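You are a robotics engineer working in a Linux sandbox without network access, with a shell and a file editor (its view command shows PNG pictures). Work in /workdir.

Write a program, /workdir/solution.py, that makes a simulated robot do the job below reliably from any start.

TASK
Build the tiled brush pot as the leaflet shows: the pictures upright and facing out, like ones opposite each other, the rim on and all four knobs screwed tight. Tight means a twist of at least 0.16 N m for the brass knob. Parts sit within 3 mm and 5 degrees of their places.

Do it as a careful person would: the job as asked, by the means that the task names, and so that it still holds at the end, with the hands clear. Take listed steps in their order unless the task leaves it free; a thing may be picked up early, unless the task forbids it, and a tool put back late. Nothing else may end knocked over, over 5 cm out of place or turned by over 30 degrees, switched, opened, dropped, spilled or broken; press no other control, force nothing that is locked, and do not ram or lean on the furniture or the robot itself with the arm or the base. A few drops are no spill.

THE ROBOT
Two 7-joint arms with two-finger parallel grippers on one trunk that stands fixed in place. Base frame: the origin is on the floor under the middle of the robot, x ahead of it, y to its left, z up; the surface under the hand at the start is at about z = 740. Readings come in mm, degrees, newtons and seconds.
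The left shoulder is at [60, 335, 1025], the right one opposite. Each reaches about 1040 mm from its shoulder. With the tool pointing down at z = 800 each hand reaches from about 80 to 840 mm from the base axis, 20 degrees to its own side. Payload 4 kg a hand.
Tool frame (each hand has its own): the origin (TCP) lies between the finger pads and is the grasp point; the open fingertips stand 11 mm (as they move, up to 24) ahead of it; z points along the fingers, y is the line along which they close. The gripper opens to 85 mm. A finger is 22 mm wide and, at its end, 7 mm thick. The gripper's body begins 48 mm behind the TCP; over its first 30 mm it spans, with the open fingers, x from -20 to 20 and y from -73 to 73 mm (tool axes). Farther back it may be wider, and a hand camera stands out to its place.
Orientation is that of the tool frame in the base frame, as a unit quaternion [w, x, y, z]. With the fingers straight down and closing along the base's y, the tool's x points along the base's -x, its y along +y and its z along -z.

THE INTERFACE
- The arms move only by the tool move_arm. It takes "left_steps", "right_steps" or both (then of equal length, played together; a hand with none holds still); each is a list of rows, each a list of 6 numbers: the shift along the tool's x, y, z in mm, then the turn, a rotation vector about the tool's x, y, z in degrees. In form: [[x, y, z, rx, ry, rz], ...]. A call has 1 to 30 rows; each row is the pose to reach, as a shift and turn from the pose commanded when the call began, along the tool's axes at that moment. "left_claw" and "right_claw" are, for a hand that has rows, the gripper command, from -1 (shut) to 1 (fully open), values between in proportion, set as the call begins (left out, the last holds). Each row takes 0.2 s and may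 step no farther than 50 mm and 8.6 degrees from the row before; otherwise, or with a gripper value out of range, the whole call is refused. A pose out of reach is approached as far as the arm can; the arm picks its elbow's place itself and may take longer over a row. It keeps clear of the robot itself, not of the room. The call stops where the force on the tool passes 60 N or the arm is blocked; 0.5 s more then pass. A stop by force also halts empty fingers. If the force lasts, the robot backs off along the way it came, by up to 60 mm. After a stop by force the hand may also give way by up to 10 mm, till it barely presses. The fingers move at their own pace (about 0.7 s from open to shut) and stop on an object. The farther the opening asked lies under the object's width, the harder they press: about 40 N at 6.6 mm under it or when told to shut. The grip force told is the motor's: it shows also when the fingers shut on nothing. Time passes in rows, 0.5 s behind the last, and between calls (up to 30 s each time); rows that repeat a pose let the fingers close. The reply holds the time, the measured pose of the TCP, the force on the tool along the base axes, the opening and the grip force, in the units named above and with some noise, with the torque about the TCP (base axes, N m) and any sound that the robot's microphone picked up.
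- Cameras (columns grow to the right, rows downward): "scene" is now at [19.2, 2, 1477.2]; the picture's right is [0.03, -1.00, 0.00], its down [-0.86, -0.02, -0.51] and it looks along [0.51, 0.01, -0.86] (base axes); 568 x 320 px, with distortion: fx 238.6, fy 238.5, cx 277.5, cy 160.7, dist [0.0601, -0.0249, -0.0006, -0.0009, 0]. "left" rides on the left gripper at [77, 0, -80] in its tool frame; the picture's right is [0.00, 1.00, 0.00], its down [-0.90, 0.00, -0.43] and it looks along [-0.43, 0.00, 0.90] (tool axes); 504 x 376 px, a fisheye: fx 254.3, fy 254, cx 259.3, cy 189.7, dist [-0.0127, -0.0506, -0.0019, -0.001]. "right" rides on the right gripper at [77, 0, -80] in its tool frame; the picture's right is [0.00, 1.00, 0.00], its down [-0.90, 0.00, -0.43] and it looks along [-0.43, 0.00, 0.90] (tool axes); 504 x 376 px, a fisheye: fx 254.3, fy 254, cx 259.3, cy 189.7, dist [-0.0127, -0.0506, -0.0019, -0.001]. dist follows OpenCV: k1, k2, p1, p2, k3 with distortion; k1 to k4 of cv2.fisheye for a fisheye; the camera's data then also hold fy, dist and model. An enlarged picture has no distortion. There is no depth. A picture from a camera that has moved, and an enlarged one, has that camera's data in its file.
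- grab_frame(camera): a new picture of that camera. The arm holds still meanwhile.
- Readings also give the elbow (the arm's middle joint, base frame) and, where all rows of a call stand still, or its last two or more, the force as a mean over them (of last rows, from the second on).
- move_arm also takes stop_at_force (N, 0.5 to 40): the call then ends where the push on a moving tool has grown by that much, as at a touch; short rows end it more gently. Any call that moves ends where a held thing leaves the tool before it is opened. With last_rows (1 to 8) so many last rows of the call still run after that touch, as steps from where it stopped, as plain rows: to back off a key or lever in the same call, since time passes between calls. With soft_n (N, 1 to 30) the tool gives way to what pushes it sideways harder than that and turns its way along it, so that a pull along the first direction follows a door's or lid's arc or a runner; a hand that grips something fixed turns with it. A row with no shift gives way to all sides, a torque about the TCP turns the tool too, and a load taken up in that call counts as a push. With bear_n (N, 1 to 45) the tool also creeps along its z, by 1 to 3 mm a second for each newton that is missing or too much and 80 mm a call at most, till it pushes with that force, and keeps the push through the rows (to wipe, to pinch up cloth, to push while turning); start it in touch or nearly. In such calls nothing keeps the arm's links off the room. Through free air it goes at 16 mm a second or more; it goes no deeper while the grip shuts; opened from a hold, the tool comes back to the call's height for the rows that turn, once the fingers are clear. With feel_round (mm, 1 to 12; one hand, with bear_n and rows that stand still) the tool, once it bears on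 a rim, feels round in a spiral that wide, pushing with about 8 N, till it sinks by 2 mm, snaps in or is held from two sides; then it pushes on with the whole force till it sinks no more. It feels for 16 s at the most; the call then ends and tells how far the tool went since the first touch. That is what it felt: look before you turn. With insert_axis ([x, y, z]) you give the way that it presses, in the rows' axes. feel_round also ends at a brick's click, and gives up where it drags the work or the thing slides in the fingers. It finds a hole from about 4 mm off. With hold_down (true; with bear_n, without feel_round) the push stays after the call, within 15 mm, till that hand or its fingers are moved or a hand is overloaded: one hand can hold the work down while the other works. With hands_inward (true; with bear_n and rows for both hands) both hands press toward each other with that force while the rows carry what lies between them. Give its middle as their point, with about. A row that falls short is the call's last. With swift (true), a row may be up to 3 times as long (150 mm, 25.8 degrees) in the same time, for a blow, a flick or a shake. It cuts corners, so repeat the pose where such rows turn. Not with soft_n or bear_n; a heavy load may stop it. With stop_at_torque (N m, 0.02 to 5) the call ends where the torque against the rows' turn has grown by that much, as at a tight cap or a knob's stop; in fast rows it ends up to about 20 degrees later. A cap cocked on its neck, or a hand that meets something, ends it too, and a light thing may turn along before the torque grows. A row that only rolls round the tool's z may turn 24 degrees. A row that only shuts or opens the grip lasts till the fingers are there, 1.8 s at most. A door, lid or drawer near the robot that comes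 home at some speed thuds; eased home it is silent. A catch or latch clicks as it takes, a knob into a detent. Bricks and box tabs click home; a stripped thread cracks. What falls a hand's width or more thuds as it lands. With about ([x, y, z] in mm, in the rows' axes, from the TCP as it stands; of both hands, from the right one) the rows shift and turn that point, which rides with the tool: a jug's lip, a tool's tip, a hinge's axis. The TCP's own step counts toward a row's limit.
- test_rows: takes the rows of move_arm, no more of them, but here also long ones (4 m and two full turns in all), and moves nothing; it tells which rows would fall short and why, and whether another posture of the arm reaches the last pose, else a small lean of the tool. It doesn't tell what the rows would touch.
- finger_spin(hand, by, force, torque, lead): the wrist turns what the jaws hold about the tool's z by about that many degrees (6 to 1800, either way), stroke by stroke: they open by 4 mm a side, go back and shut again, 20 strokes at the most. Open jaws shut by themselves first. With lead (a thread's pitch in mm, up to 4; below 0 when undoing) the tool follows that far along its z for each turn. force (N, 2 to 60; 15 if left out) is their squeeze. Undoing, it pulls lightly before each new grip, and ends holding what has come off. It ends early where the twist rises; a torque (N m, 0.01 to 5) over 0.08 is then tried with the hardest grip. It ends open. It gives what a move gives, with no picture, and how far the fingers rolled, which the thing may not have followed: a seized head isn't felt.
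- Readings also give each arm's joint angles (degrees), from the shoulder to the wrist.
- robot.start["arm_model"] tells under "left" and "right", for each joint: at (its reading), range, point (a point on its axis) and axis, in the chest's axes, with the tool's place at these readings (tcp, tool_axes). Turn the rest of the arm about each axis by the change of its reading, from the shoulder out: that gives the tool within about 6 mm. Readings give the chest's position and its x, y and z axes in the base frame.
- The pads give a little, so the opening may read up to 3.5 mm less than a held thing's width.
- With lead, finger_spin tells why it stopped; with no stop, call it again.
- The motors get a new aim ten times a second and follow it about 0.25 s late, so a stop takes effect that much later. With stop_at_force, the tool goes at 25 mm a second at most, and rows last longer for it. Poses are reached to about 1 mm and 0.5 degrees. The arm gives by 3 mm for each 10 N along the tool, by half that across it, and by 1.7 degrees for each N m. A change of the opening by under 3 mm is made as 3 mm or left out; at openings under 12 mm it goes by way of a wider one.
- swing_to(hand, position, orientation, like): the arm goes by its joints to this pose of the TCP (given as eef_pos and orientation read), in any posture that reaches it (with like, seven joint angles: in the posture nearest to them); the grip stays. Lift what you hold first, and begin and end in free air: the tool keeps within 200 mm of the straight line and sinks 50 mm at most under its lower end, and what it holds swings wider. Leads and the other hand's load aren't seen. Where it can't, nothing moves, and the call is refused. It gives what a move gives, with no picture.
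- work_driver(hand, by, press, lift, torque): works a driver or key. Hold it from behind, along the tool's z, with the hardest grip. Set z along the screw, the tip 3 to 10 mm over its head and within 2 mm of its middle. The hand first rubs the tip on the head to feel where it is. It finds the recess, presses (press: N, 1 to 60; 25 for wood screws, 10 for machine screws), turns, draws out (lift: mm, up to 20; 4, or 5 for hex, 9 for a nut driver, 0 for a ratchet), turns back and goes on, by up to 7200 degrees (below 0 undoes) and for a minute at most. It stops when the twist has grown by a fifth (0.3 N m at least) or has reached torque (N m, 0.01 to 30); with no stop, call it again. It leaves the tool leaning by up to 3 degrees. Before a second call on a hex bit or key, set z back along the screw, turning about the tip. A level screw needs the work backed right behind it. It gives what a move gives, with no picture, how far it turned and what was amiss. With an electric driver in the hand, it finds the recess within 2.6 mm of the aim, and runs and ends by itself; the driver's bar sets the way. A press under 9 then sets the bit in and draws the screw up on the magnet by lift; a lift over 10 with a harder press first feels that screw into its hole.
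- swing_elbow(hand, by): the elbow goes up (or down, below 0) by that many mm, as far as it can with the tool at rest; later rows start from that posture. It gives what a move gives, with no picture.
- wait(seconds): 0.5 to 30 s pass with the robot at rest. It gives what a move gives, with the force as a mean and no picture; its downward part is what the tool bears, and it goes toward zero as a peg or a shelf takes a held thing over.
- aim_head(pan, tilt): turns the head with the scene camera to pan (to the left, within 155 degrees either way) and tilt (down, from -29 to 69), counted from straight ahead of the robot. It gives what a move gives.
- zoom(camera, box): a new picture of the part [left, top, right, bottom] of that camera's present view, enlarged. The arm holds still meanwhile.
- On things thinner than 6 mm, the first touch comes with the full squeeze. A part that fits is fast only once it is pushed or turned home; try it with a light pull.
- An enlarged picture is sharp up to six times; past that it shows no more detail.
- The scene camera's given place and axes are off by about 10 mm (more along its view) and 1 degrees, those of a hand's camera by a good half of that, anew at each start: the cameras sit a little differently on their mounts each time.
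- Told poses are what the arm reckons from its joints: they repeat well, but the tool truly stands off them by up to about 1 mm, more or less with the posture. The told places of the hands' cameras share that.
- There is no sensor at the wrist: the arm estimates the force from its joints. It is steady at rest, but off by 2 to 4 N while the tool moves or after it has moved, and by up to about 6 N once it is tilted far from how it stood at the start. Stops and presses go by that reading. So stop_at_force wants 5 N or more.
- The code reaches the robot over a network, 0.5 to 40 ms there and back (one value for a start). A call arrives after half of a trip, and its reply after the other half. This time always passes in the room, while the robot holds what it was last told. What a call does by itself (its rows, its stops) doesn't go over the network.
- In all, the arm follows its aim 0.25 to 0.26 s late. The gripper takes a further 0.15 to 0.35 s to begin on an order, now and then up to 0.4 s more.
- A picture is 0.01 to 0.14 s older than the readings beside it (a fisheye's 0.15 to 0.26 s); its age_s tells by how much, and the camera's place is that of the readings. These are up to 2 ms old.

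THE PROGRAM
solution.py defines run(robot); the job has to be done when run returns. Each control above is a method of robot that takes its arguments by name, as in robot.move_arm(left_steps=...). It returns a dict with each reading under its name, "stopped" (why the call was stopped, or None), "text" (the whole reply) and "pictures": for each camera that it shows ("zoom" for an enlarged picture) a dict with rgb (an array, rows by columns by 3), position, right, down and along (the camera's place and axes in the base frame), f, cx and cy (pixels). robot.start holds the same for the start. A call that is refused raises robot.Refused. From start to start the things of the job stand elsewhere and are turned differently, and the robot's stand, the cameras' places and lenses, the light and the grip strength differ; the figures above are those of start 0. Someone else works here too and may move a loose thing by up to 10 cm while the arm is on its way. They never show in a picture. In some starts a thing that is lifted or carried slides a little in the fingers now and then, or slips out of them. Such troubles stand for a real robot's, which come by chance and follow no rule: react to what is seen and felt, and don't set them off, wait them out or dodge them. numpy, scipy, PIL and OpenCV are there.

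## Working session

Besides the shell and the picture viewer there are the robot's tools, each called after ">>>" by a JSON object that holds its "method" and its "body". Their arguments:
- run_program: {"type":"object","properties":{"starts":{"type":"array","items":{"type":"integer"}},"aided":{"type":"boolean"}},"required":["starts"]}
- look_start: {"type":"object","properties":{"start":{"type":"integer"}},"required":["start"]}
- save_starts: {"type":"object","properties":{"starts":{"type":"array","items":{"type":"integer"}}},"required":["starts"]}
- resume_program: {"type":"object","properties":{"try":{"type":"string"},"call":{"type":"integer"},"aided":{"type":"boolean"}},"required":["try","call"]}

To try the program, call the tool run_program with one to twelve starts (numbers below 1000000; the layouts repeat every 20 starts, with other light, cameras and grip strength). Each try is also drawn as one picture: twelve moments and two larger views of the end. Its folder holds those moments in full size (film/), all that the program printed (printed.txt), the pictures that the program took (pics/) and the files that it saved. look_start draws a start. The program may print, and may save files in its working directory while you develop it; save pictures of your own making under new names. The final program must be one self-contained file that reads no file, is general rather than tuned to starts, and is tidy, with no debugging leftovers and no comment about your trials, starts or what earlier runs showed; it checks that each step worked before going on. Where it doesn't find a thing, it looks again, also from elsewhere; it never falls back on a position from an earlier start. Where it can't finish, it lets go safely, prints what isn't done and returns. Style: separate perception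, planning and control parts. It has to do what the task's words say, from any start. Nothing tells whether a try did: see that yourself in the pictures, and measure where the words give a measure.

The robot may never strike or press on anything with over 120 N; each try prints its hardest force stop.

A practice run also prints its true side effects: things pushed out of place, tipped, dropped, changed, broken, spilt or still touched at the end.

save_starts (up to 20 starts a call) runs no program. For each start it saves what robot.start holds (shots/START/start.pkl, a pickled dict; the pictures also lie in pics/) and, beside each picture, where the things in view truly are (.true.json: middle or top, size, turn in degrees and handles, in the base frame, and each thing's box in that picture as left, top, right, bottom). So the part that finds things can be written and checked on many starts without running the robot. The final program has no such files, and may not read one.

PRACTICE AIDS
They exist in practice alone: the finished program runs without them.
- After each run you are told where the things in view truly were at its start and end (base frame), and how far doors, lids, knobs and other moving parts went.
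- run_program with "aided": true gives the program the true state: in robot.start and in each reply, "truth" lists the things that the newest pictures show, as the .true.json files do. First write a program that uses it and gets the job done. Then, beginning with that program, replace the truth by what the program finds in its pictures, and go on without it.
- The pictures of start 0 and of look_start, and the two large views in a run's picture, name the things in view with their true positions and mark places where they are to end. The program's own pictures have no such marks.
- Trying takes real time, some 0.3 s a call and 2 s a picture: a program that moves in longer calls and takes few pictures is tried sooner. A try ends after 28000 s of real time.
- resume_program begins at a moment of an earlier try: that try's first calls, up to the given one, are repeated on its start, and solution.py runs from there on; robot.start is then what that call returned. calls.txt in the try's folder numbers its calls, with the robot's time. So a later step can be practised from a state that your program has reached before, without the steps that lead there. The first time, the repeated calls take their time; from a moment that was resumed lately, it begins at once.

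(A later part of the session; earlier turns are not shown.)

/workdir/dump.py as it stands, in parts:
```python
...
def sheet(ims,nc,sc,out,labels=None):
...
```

```bash
cd /workdir && cat dump.py | head -30; ls runs/024_start34/pics | grep -E "^(53|54|55|57)" | grep png; cat > pv.py <<'E'
import sys,cv2,glob
from dump import sheet
ims=[cv2.imread(glob.glob(f'runs/{sys.argv[1]}/pics/{int(a):03d}_*.png')[0])[...,::-1] for a in sys.argv[4:]]
sheet(ims,int(sys.argv[2]),float(sys.argv[3]),'v/d.png',sys.argv[4:])
E
python pv.py 024_start34 3 1.0 534 539 543 544 553 574
```

```text
import pickle,cv2,sys,numpy as np
def sheet(ims,nc,sc,out,labels=None):
    ims=[cv2.resize(i,None,fx=sc,fy=sc,interpolation=cv2.INTER_AREA if sc<1 else cv2.INTER_CUBIC) for i in ims]
    h=max(i.shape[0] for i in ims); w=max(i.shape[1] for i in ims); nr=(len(ims)+nc-1)//nc
    M=np.zeros((nr*h,nc*w,3),np.uint8)
    for k,i in enumerate(ims):
        i=np.ascontiguousarray(i)
        if labels: cv2.putText(i,str(labels[k]),(3,14),cv2.FONT_HERSHEY_SIMPLEX,0.45,(255,255,0),1)
        M[k//nc*h:k//nc*h+i.shape[0],k%nc*w:k%nc*w+i.shape[1]]=i
    cv2.imwrite(out,M[...,::-1])
if __name__=='__main__':
    S=pickle.load(open(sys.argv[1],'rb')); pat=sys.argv[2]
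    S=[(i,s) for i,s in enumerate(S) if any(p in s['tag'] for p in pat.split(','))]
    sheet([cv2.imdecode(s['pic']['png'],1) for i,s in S],int(sys.argv[3]),float(sys.argv[4]),'v/d.png',[f"{i} {s['tag']} {s['hand'][0]}" for i,s in S])
534_zoom.png
535_zoom.pngTraceback (most recent call last):
  File "/workdir/pv.py", line 3, in <module>
    ims=[cv2.imread(glob.glob(f'runs/{sys.argv[1]}/pics/{int(a):03d}_*.png')[0])[...,::-1] for a in sys.argv[4:]]
                    ~~~~~~~~~~~~~~~~~~~~~~~~~~~~~~~~~~~~~~~~~~~~~~~~~~~~~~~~^^^
IndexError: list index out of range
```

View /workdir/v/d.png

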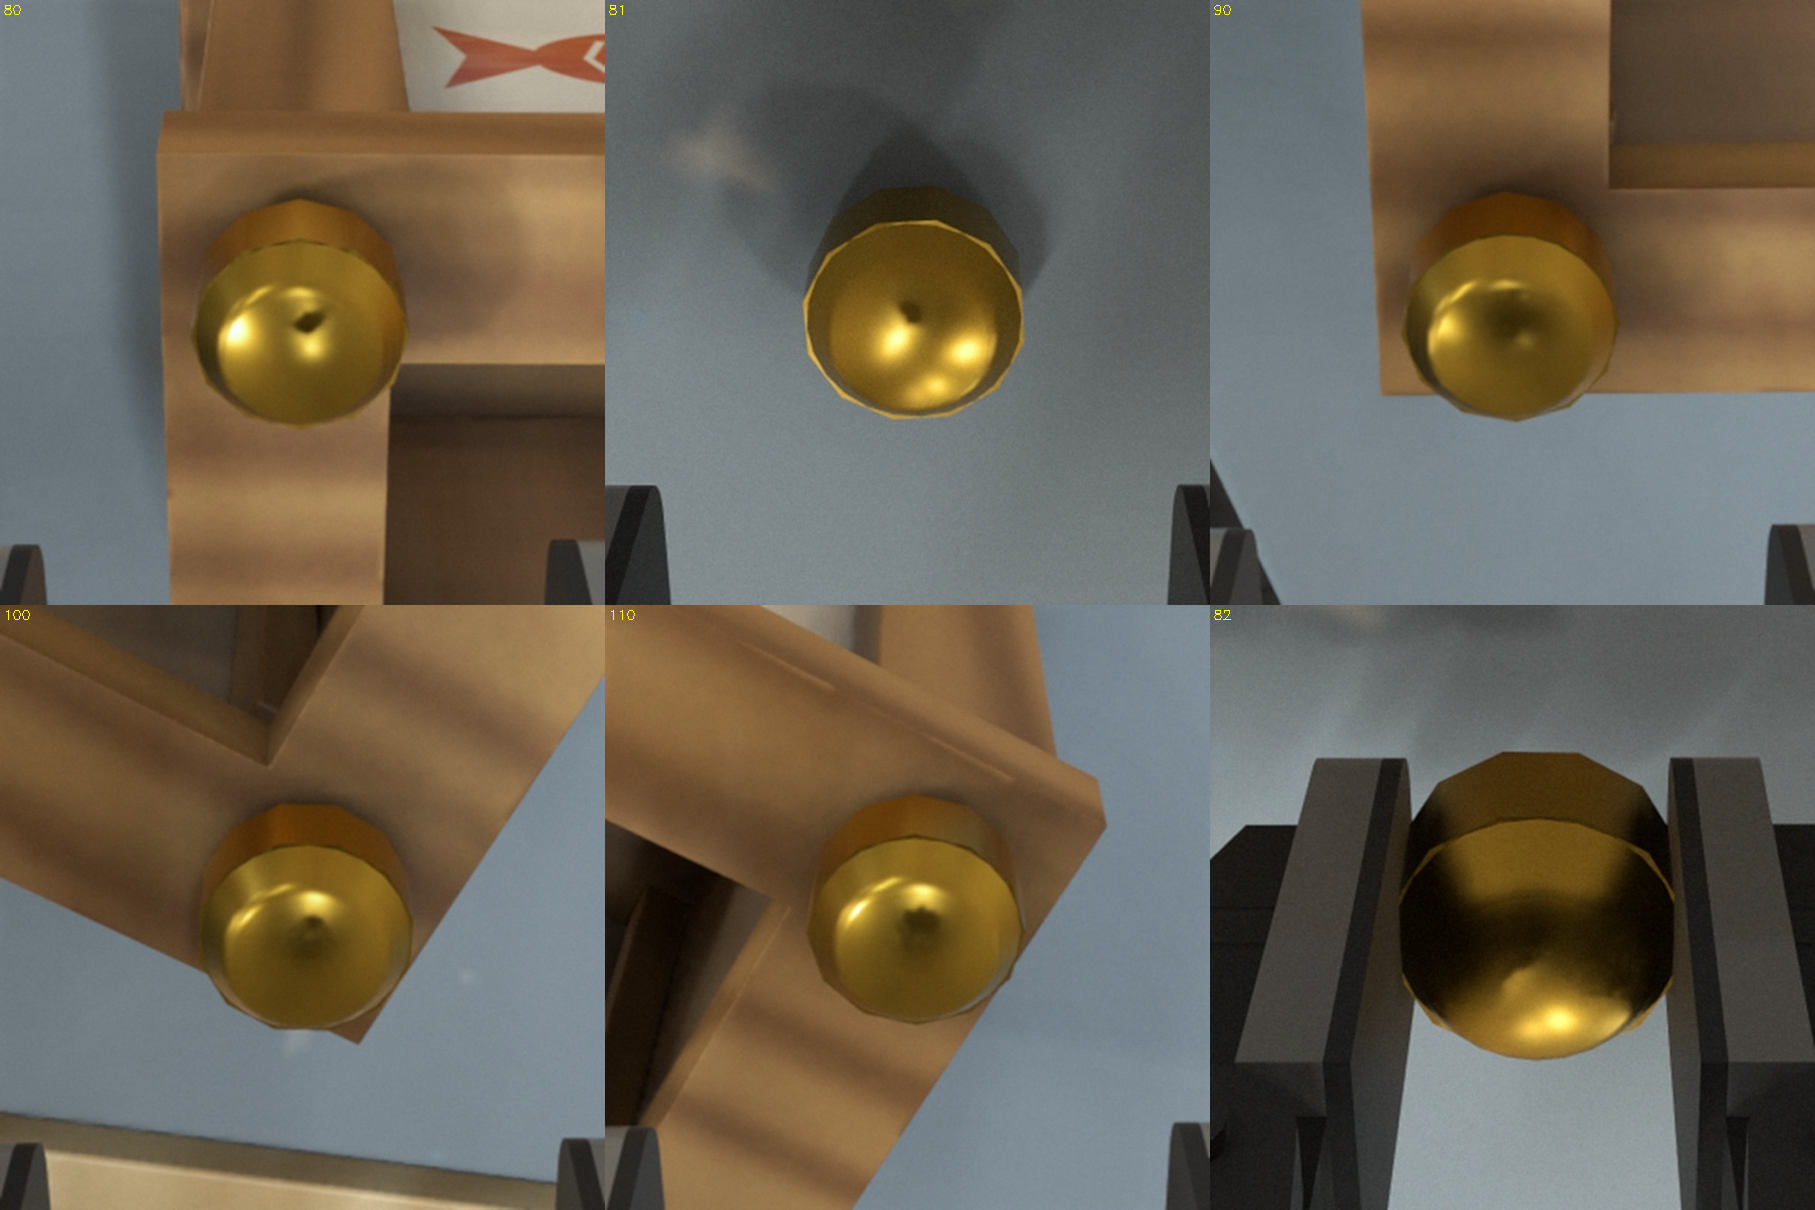

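```bash
cd /workdir && ls runs/024_start34/pics | grep png | tr '\n' ' ' | sed 's/_zoom.png//g'; echo; grep -n "fit#.*v9[0-6]x1" runs/024_start34/log.txt | awk '{print $1,$5,$6}' | uniq | head -30
```

```text
000_left.png 000_right.png 000_scene.png 006 009 011 013 017 020 022 024 028 031 033 036 038 047 049 052 054 057 063 064 065 066 069 070 071 072 078 084 089 090 104 109 115 118 119 130 135 140 144 145 156 161 166 170 171 181 187 192 197 198 211 219 224 229 230 243 249 254 258 259 272 278 283 287 288 304 311 316 321 322 332 336 342 346 347 359 360 402 403 433 434 468 474 478 479 488 489 534 535 562 563 592 598 602 603 611 612 615 617 619 621 624 626 628 630 633 635 638 642 644 646 648 651 653 655 657 660 662 664 666 669 671 673 676 679 681 683 685 688 690 692 694 697 699 701 703 706 708 710 712 716 718 720 722 725 727 729 731 
882:[505|1107] v90x1 s0.37
883:[505|1107] v90x1 s0.38
884:[505|1107] v90x1 s0.44
885:[505|1107] v90x1 s0.54
920:[534|1148] v91x1 s0.44
921:[534|1148] v91x1 s0.48
922:[534|1148] v91x1 s0.52
923:[534|1148] v91x1 s0.56
924:[534|1148] v91x1 s0.53
929:[539|1155] v92x1 s0.49
930:[539|1155] v92x1 s0.49
931:[539|1155] v92x1 s0.48
932:[539|1155] v92x1 s0.41
938:[543|1159] v93x1 s0.39
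939:[543|1159] v93x1 s0.39
940:[543|1159] v93x1 s0.55
941:[544|1159] v94x1 s0.44
942:[544|1159] v94x1 s0.44
943:[544|1159] v94x1 s0.02
944:[544|1159] v94x1 s0.48
958:[552|1174] v95x1 s0.37
959:[552|1174] v95x1 s0.37
960:[552|1174] v95x1 s0.25
961:[553|1174] v96x1 s0.11
962:[553|1174] v96x1 s0.13
963:[553|1174] v96x1 s0.10
964:[553|1174] v96x1 s0.11
```

```bash
cd /workdir && python pv.py 024_start34 3 1.0 592 598 602 603 612 633
```

```text
(no output)
```

View /workdir/v/d.png

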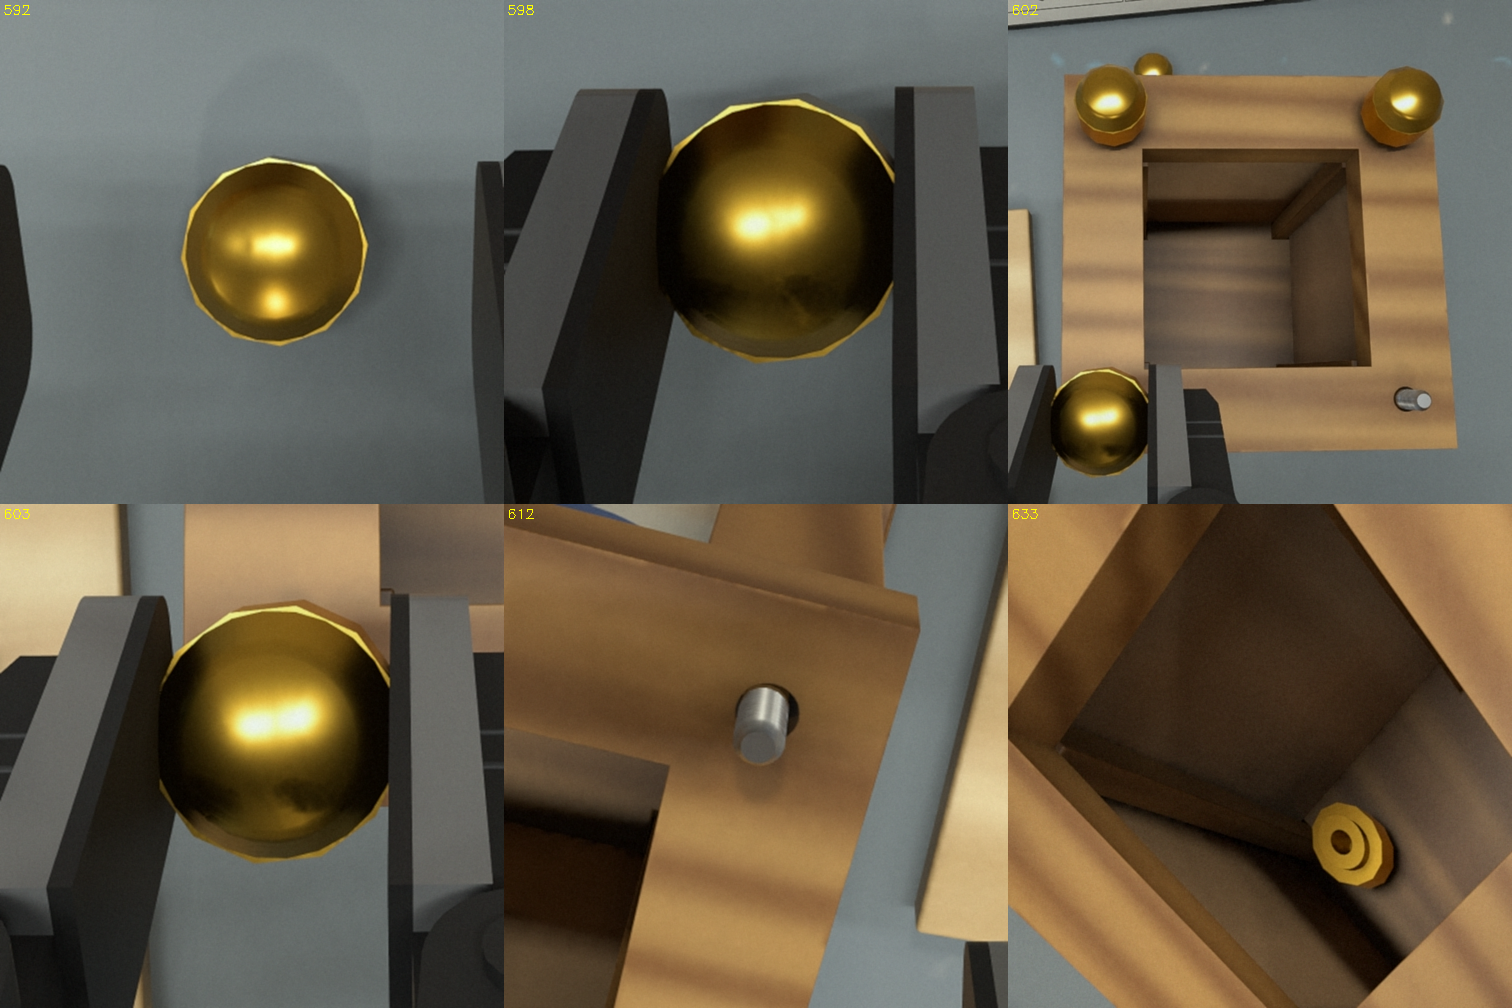

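```bash
cd /workdir && for s in 21 33 37 22 25 20; do for n in $(grep -n PRINT runs/024_start$s/log.txt | cut -d: -f1); do echo "== $s"; sed -n "$((n-14)),$((n))p" runs/024_start$s/log.txt | grep -v "fit#.*near " | sed -E 's/ j \[[^]]*\]//; s/Mz \S+//; s/ +/ /g' | cut -c1-190 | tail -9; done; done
```

```text
== 21
[89|147] fit#63 match_near_first/locate postx1 v31x1 s0.60 n201 d[ 1. -1.3 -0. ] r[-0. 0. -0.4] vs truth [ 1.4 -1.5 0.7] yaw 0.5
[89|147] fit#64 pick/g postx1 v31x1 s0.60 n201 d[0. 0. 0.] r[0. 0. 0.] vs truth [ 1.4 -1.5 0.7] yaw 0.5
[90|148] move_a r 1 {} [330.7 19.8 883.3] F [ 0.9 0.3 -1.4] w 46.1 g 0.0 
[91|150] move_a r 9 {'stop_at_force': 8.0} [330.1 20.8 846.5] F [0.7 1.5 0.7] w 46.1 g 0.0 | post [ -1.1 1.2 -42.5] z752 y-76 t0 base[20.0]
[92|152] move_a r 1 {'right_claw': -1.0} [330. 20.9 846.7] F [0.6 1.8 0.6] w 24.0 g 30.0 | post [ 0. 0.1 -41.7] z752 y-76 t0 base[20.0]
[93|153] move_a r 6 {} [329.8 21.6 881.6] F [ 0.3 0.6 -2.6] w 0.0 g 21.0 STOP 
[93|153] ! move_arm ['stopped in row 6 (right hand): the held thing left the tool; the commanded pose is now the measured one']
[94|155] move_a r 1 {'right_claw': 0.08235294117647052} [329.8 21.5 881.4] F [ 0.3 0.7 -2.5] w 46.4 g 0.0 
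[94|155] PRINT Looking again: the post slipped out of the fingers.
== 21
[150|245] move_a r 6 {} [330.8 19.8 881.8] F [ 0.2 0.7 -1.1] w 24.0 g 30.0 | post [ -0.8 2.2 -42.8] z787 y-76 t0 base[20.0]
[151|245] < pick True
[151|245] > mount 
[152|247] move_a r 4 {} [ 330.4 20.5 1004.8] F [-0.2 1.2 -1.7] w 24.0 g 30.0 | post [ -0.4 1.5 -42.8] z910 y-76 t0 base[20.0]
[153|248] move_a r 15 {} [ 423.5 -20.8 1005.4] F [-0.5 1.3 0.5] w 0.0 g 19.0 STOP 
[153|248] ! move_arm ['heard: thud', 'stopped in row 6 (right hand): the held thing left the tool; the commanded pose is now the measured one']
[154|250] move_a r 1 {'right_claw': 0.08235294117647052} [ 423.5 -20.3 1005.6] F [-1. 0.9 0.6] w 45.6 g 0.0 
[154|250] PRINT Looking again: the post slipped out of the fingers.
== 33
[113|182] move_a l 1 {'left_claw': -1.0} [585.8 184.6 845.7] F [0.9 0.4 0.8] w 24.0 g 34.0 | post [ -0.8 -0.6 -40.7] z752 y2 t1 base[8.0]
[114|184] move_a l 6 {} [585.4 184. 881.2] F [ 0.3 -0.3 0.5] w 24.0 g 34.0 | post [ -0.4 0. -41.2] z787 y2 t0 base[8.0]
[115|184] < pick True
[115|184] > mount 
[116|186] move_a l 5 {} [585.7 184.1 996.7] F [-0.4 0. 0. ] w 0.0 g 28.0 STOP 
[116|186] ! move_arm ['stopped in row 4 (left hand): the held thing left the tool; the commanded pose is now the measured one']
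[117|187] move_a l 1 {'left_claw': 0.08235294117647052} [585.8 184.1 996.8] F [-0.4 0. 0. ] w 46.1 g 0.0 
[117|187] PRINT Looking again: the post slipped out of the fingers.
== 33
[175|282] move_a l 6 {} [524.3 181.7 880.9] F [1.1 0.6 0.6] w 24.0 g 35.0 | post [ -0.3 0.3 -40.9] z787 y-88 t0 base[8.0]
[176|282] < pick True
[176|282] > mount 
[177|284] move_a l 5 {} [ 523.8 182.1 1020.2] F [-1.1 0.2 0.6] w 24.0 g 34.0 | post [ 0.2 -0.1 -41.2] z926 y-88 t0 base[8.0]
[178|285] move_a l 5 {} [ 542.5 32.7 1018.8] F [-0.4 0.8 0.5] w 0.0 g 25.0 STOP 
[178|285] ! move_arm ['heard: thud', 'stopped in row 5 (left hand): the held thing left the tool; the commanded pose is now the measured one']
[179|287] move_a l 1 {'left_claw': 0.08235294117647052} [ 542.6 32.6 1019.1] F [-0.3 -0.4 0.6] w 46.1 g 0.0 
[179|287] PRINT Looking again: the post slipped out of the fingers.
== 37
[32|48] fit#7 calibration basex1 v10x1 s0.44 n413 d[0.3 0.2 0.5] r[ 0.1 -0. 0. ] vs truth [0.9 1. 1. ] yaw 90.1
[32|48] fit#8 calibration basex1 v11x1 s0.51 n373 d[-0.3 0.6 -0.2] r[0.2 0.1 0.1] vs truth [0.4 1.5 0.3] yaw 90.2
[32|48] fit#9 calibration basex1 v12x1 s0.52 n438 d[-0.4 0.2 -0.4] r[ 0.1 0.2 -0. ] vs truth [0.2 1. 0.1] yaw 90.1
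[32|48] < calibrate 
[32|48] > calibrate 
[33|51] move_a r 5 {} [ 564.4 -68.3 1085. ] F [ 0.4 0.8 -0.9] w 85.3 g 0.0 
[34|55] move_a r 16 {} [ 492.2 -304.9 1084.3] F [-0.6 2.2 -0.1] w 85.3 g 0.0 
[35|59] move_a r 16 {} [ 420.1 -540.5 1086.1] F [-0.8 0.8 0.2] w 85.3 g 0.0 
[35|59] PRINT Looking again: move_arm was refused: row 15 steps farther than a row can; nothing moved.
== 37
[501|953] move_a r 9 {'stop_at_force': 8.0} [ 353.5 -117.5 766.5] F [1.2 0. 2.2] w 38.3 g 0.0 | knob [ -0.5 -0.5 -17.5] z740 y-128 t0 base[-65.0]
[502|954] move_a r 1 {'right_claw': -1.0} [ 353.4 -116.5 766.5] F [0.5 0.1 2.3] w 21.3 g 37.0 | knob [ -1.4 -1.5 -16.5] z740 y-126 t1 base[-65.0]
[503|955] move_a r 5 {} [ 353. -116.9 787. ] F [ 0.5 -0.3 -0.5] w 21.3 g 36.0 | knob [ -1. -1.1 -17. ] z760 y-126 t1 base[-65.0]
[504|955] < pick True
[504|955] > mount 
[505|957] move_a r 5 {} [ 353.2 -117.1 946.9] F [0.4 0.9 1. ] w 0.0 g 30.0 STOP 
[505|957] ! move_arm ['heard: thud', 'stopped in row 5 (right hand): the held thing left the tool; the commanded pose is now the measured one']
[506|958] move_a r 1 {'right_claw': -0.10588235294117643} [ 353.2 -117. 947.1] F [0.3 1. 1.1] w 38.1 g 0.0 
[506|958] PRINT Looking again: the knob slipped out of the fingers.
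== 22
[271|405] fit#203 match_near_first/locate rimx1 v66x1 s0.81 n281 d[ 0.1 -0.3 0.1] r[-0. -0. 0.1] vs truth [ 0.1 -0.2 0.3] yaw 90.3
[271|405] fit#204 match_near_first/locate rimx1 v66x1 s0.81 n281 d[ 0.1 -0.3 0.1] r[-0. -0. 0.1] vs truth [ 0.1 -0.2 0.3] yaw 90.3
[271|405] fit#205 pick/g rimx1 v66x1 s0.81 n281 d[-0. -0. 0.] r[-0. -0. -0.] vs truth [ 0.1 -0.2 0.3] yaw 90.3
[272|406] move_a l 1 {} [615.8 324.1 820.5] F [-0.3 0.7 0.7] w 46.0 g 0.0 
[273|409] move_a l 12 {'stop_at_force': 8.0} [614.5 324.2 765.1] F [-0.2 1.2 0.4] w 46.0 g 0.0 
[274|410] move_a l 1 {'left_claw': -1.0} [614.6 324.2 765.2] F [-0.1 1.2 0.4] w 0.0 g 20.0 
[275|412] move_a l 1 {'left_claw': 0.08235294117647052} [614.6 324.2 765.1] F [-0.1 1.2 0.3] w 45.6 g 0.0 
[276|413] move_a l 4 {} [614.4 324.6 811.1] F [-0.8 -1.3 0. ] w 45.6 g 0.0 
[276|413] PRINT Looking again: the fingers did not shut on the rim.
== 22
[692|1490] move_a r 1 {'right_claw': -1.0} [ 650.9 -176.1 766.7] F [-1.5 -0.8 2. ] w 21.2 g 27.0 | knob [ 0.1 0.1 -16.7] z740 y-119 t0 base[-124.0]
[693|1491] move_a r 5 {} [ 651.5 -176.5 786.1] F [-1.2 -0.7 1. ] w 21.2 g 27.0 | knob [ -0.5 0.5 -17.1] z759 y-119 t0 base[-124.0]
[694|1491] < pick True
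[694|1491] > mount 
[695|1493] move_a r 5 {} [ 651.2 -176.7 948.8] F [-2.1 -1.1 0.5] w 21.2 g 27.0 | knob [ -0.2 -0.3 -16.8] z922 y-119 t0 base[-124.0]
[696|1494] move_a r 11 {} [585.7 -99.5 947.9] F [-1.2 -1.6 1.7] w 0.0 g 19.0 STOP 
[696|1494] ! move_arm ['heard: thud', 'stopped in row 4 (right hand): the held thing left the tool; the commanded pose is now the measured one']
[697|1496] move_a r 1 {'right_claw': -0.10588235294117643} [585.7 -99.3 947.6] F [-1.9 -1.4 1.8] w 38.0 g 0.0 
[697|1496] PRINT Looking again: the knob slipped out of the fingers.
== 25
[418|802] fit#264 pick/g knobx1 v83x1 s0.58 n103 d[-0. -0.1 0.2] r[ 0. -0. -0.6] vs truth [0.8 0.8 1.3] yaw -134.8
[418|802] fit#265 pick/g knobx1 v83x1 s0.58 n109 d[-0.1 -0.1 0.3] r[ 0. -0. 7.3] vs truth [0.8 0.8 1.4] yaw -136.9
[418|802] fit#266 pick/g knobx1 v83x1 s0.45 n105 d[ 0. 0.2 -0.7] r[ 0. 0. -4.1] vs truth [0.9 1.1 0.4] yaw -128.3
[419|803] move_a r 1 {} [ 667.9 -456.8 806.7] F [-1. 1.2 1.2] w 38.4 g 0.0 
[420|806] move_a r 10 {'stop_at_force': 8.0} [ 667.7 -456.8 766.9] F [-0.2 1.7 1. ] w 38.4 g 0.0 
[421|807] move_a r 1 {'right_claw': -1.0} [ 667.6 -456.8 766.9] F [-0.2 1.6 1.1] w 0.0 g 34.0 
[422|808] move_a r 1 {'right_claw': -0.0964705882352942} [ 667.6 -456.8 766.9] F [-0.1 1.6 1. ] w 38.9 g 0.0 
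[423|810] move_a r 4 {} [ 667.8 -458.2 811.6] F [-0.3 1. -0.8] w 38.9 g 0.0 
[423|810] PRINT Looking again: the fingers did not shut on the knob.
== 20
[537|1141] > pick ('right', 'knob', array([ 334.2, -304.2, 739.8]), 0, 'tilt', 0)
[538|1148] move_a r 27 {} [ 332.1 -303. 949.1] F [2.2 1.7 0.5] w 38.4 g 0.0 
[539|1150] move_a r 9 {} [ 333.6 -304.2 820.3] F [0.9 0.3 1.4] w 38.4 g 0.0 
[540|1150] fit#292 match_near_first/locate knobx1 v91x1 s0.00 n105 d[ 0.7 0.1 -0.1] r[0. 0. 0.] vs truth [ -1. -56. -0.1] yaw 28.6
[540|1150] fit#293 match_near_first/locate knobx1 v91x1 s0.04 n121 d[-15.5 -8.6 0.1] r[ 0. 0. -0.7] vs truth [-17.3 -64.7 0.1] yaw 27.9
[540|1150] fit#294 pick/g knobx1 v91x1 s0.01 n107 d[-0.5 0.7 0.2] r[0. 0. 0.9] vs truth [ -1.6 -55.3 0.1] yaw 29.5
[540|1150] fit#295 pick/g knobx1 v91x1 s-0.01 n108 d[-0.2 -0.2 0. ] r[-0. 0. -1.] vs truth [ -1.3 -56.2 -0.1] yaw 17.7
[540|1150] fit#296 pick/g knobx1 v91x1 s0.00 n109 d[ 1.4 0.5 -0.2] r[ 0. -0. -1.1] vs truth [ 0.3 -55.5 -0.3] yaw 37.5
[540|1150] PRINT Looking again: the knob is not where it was.
```

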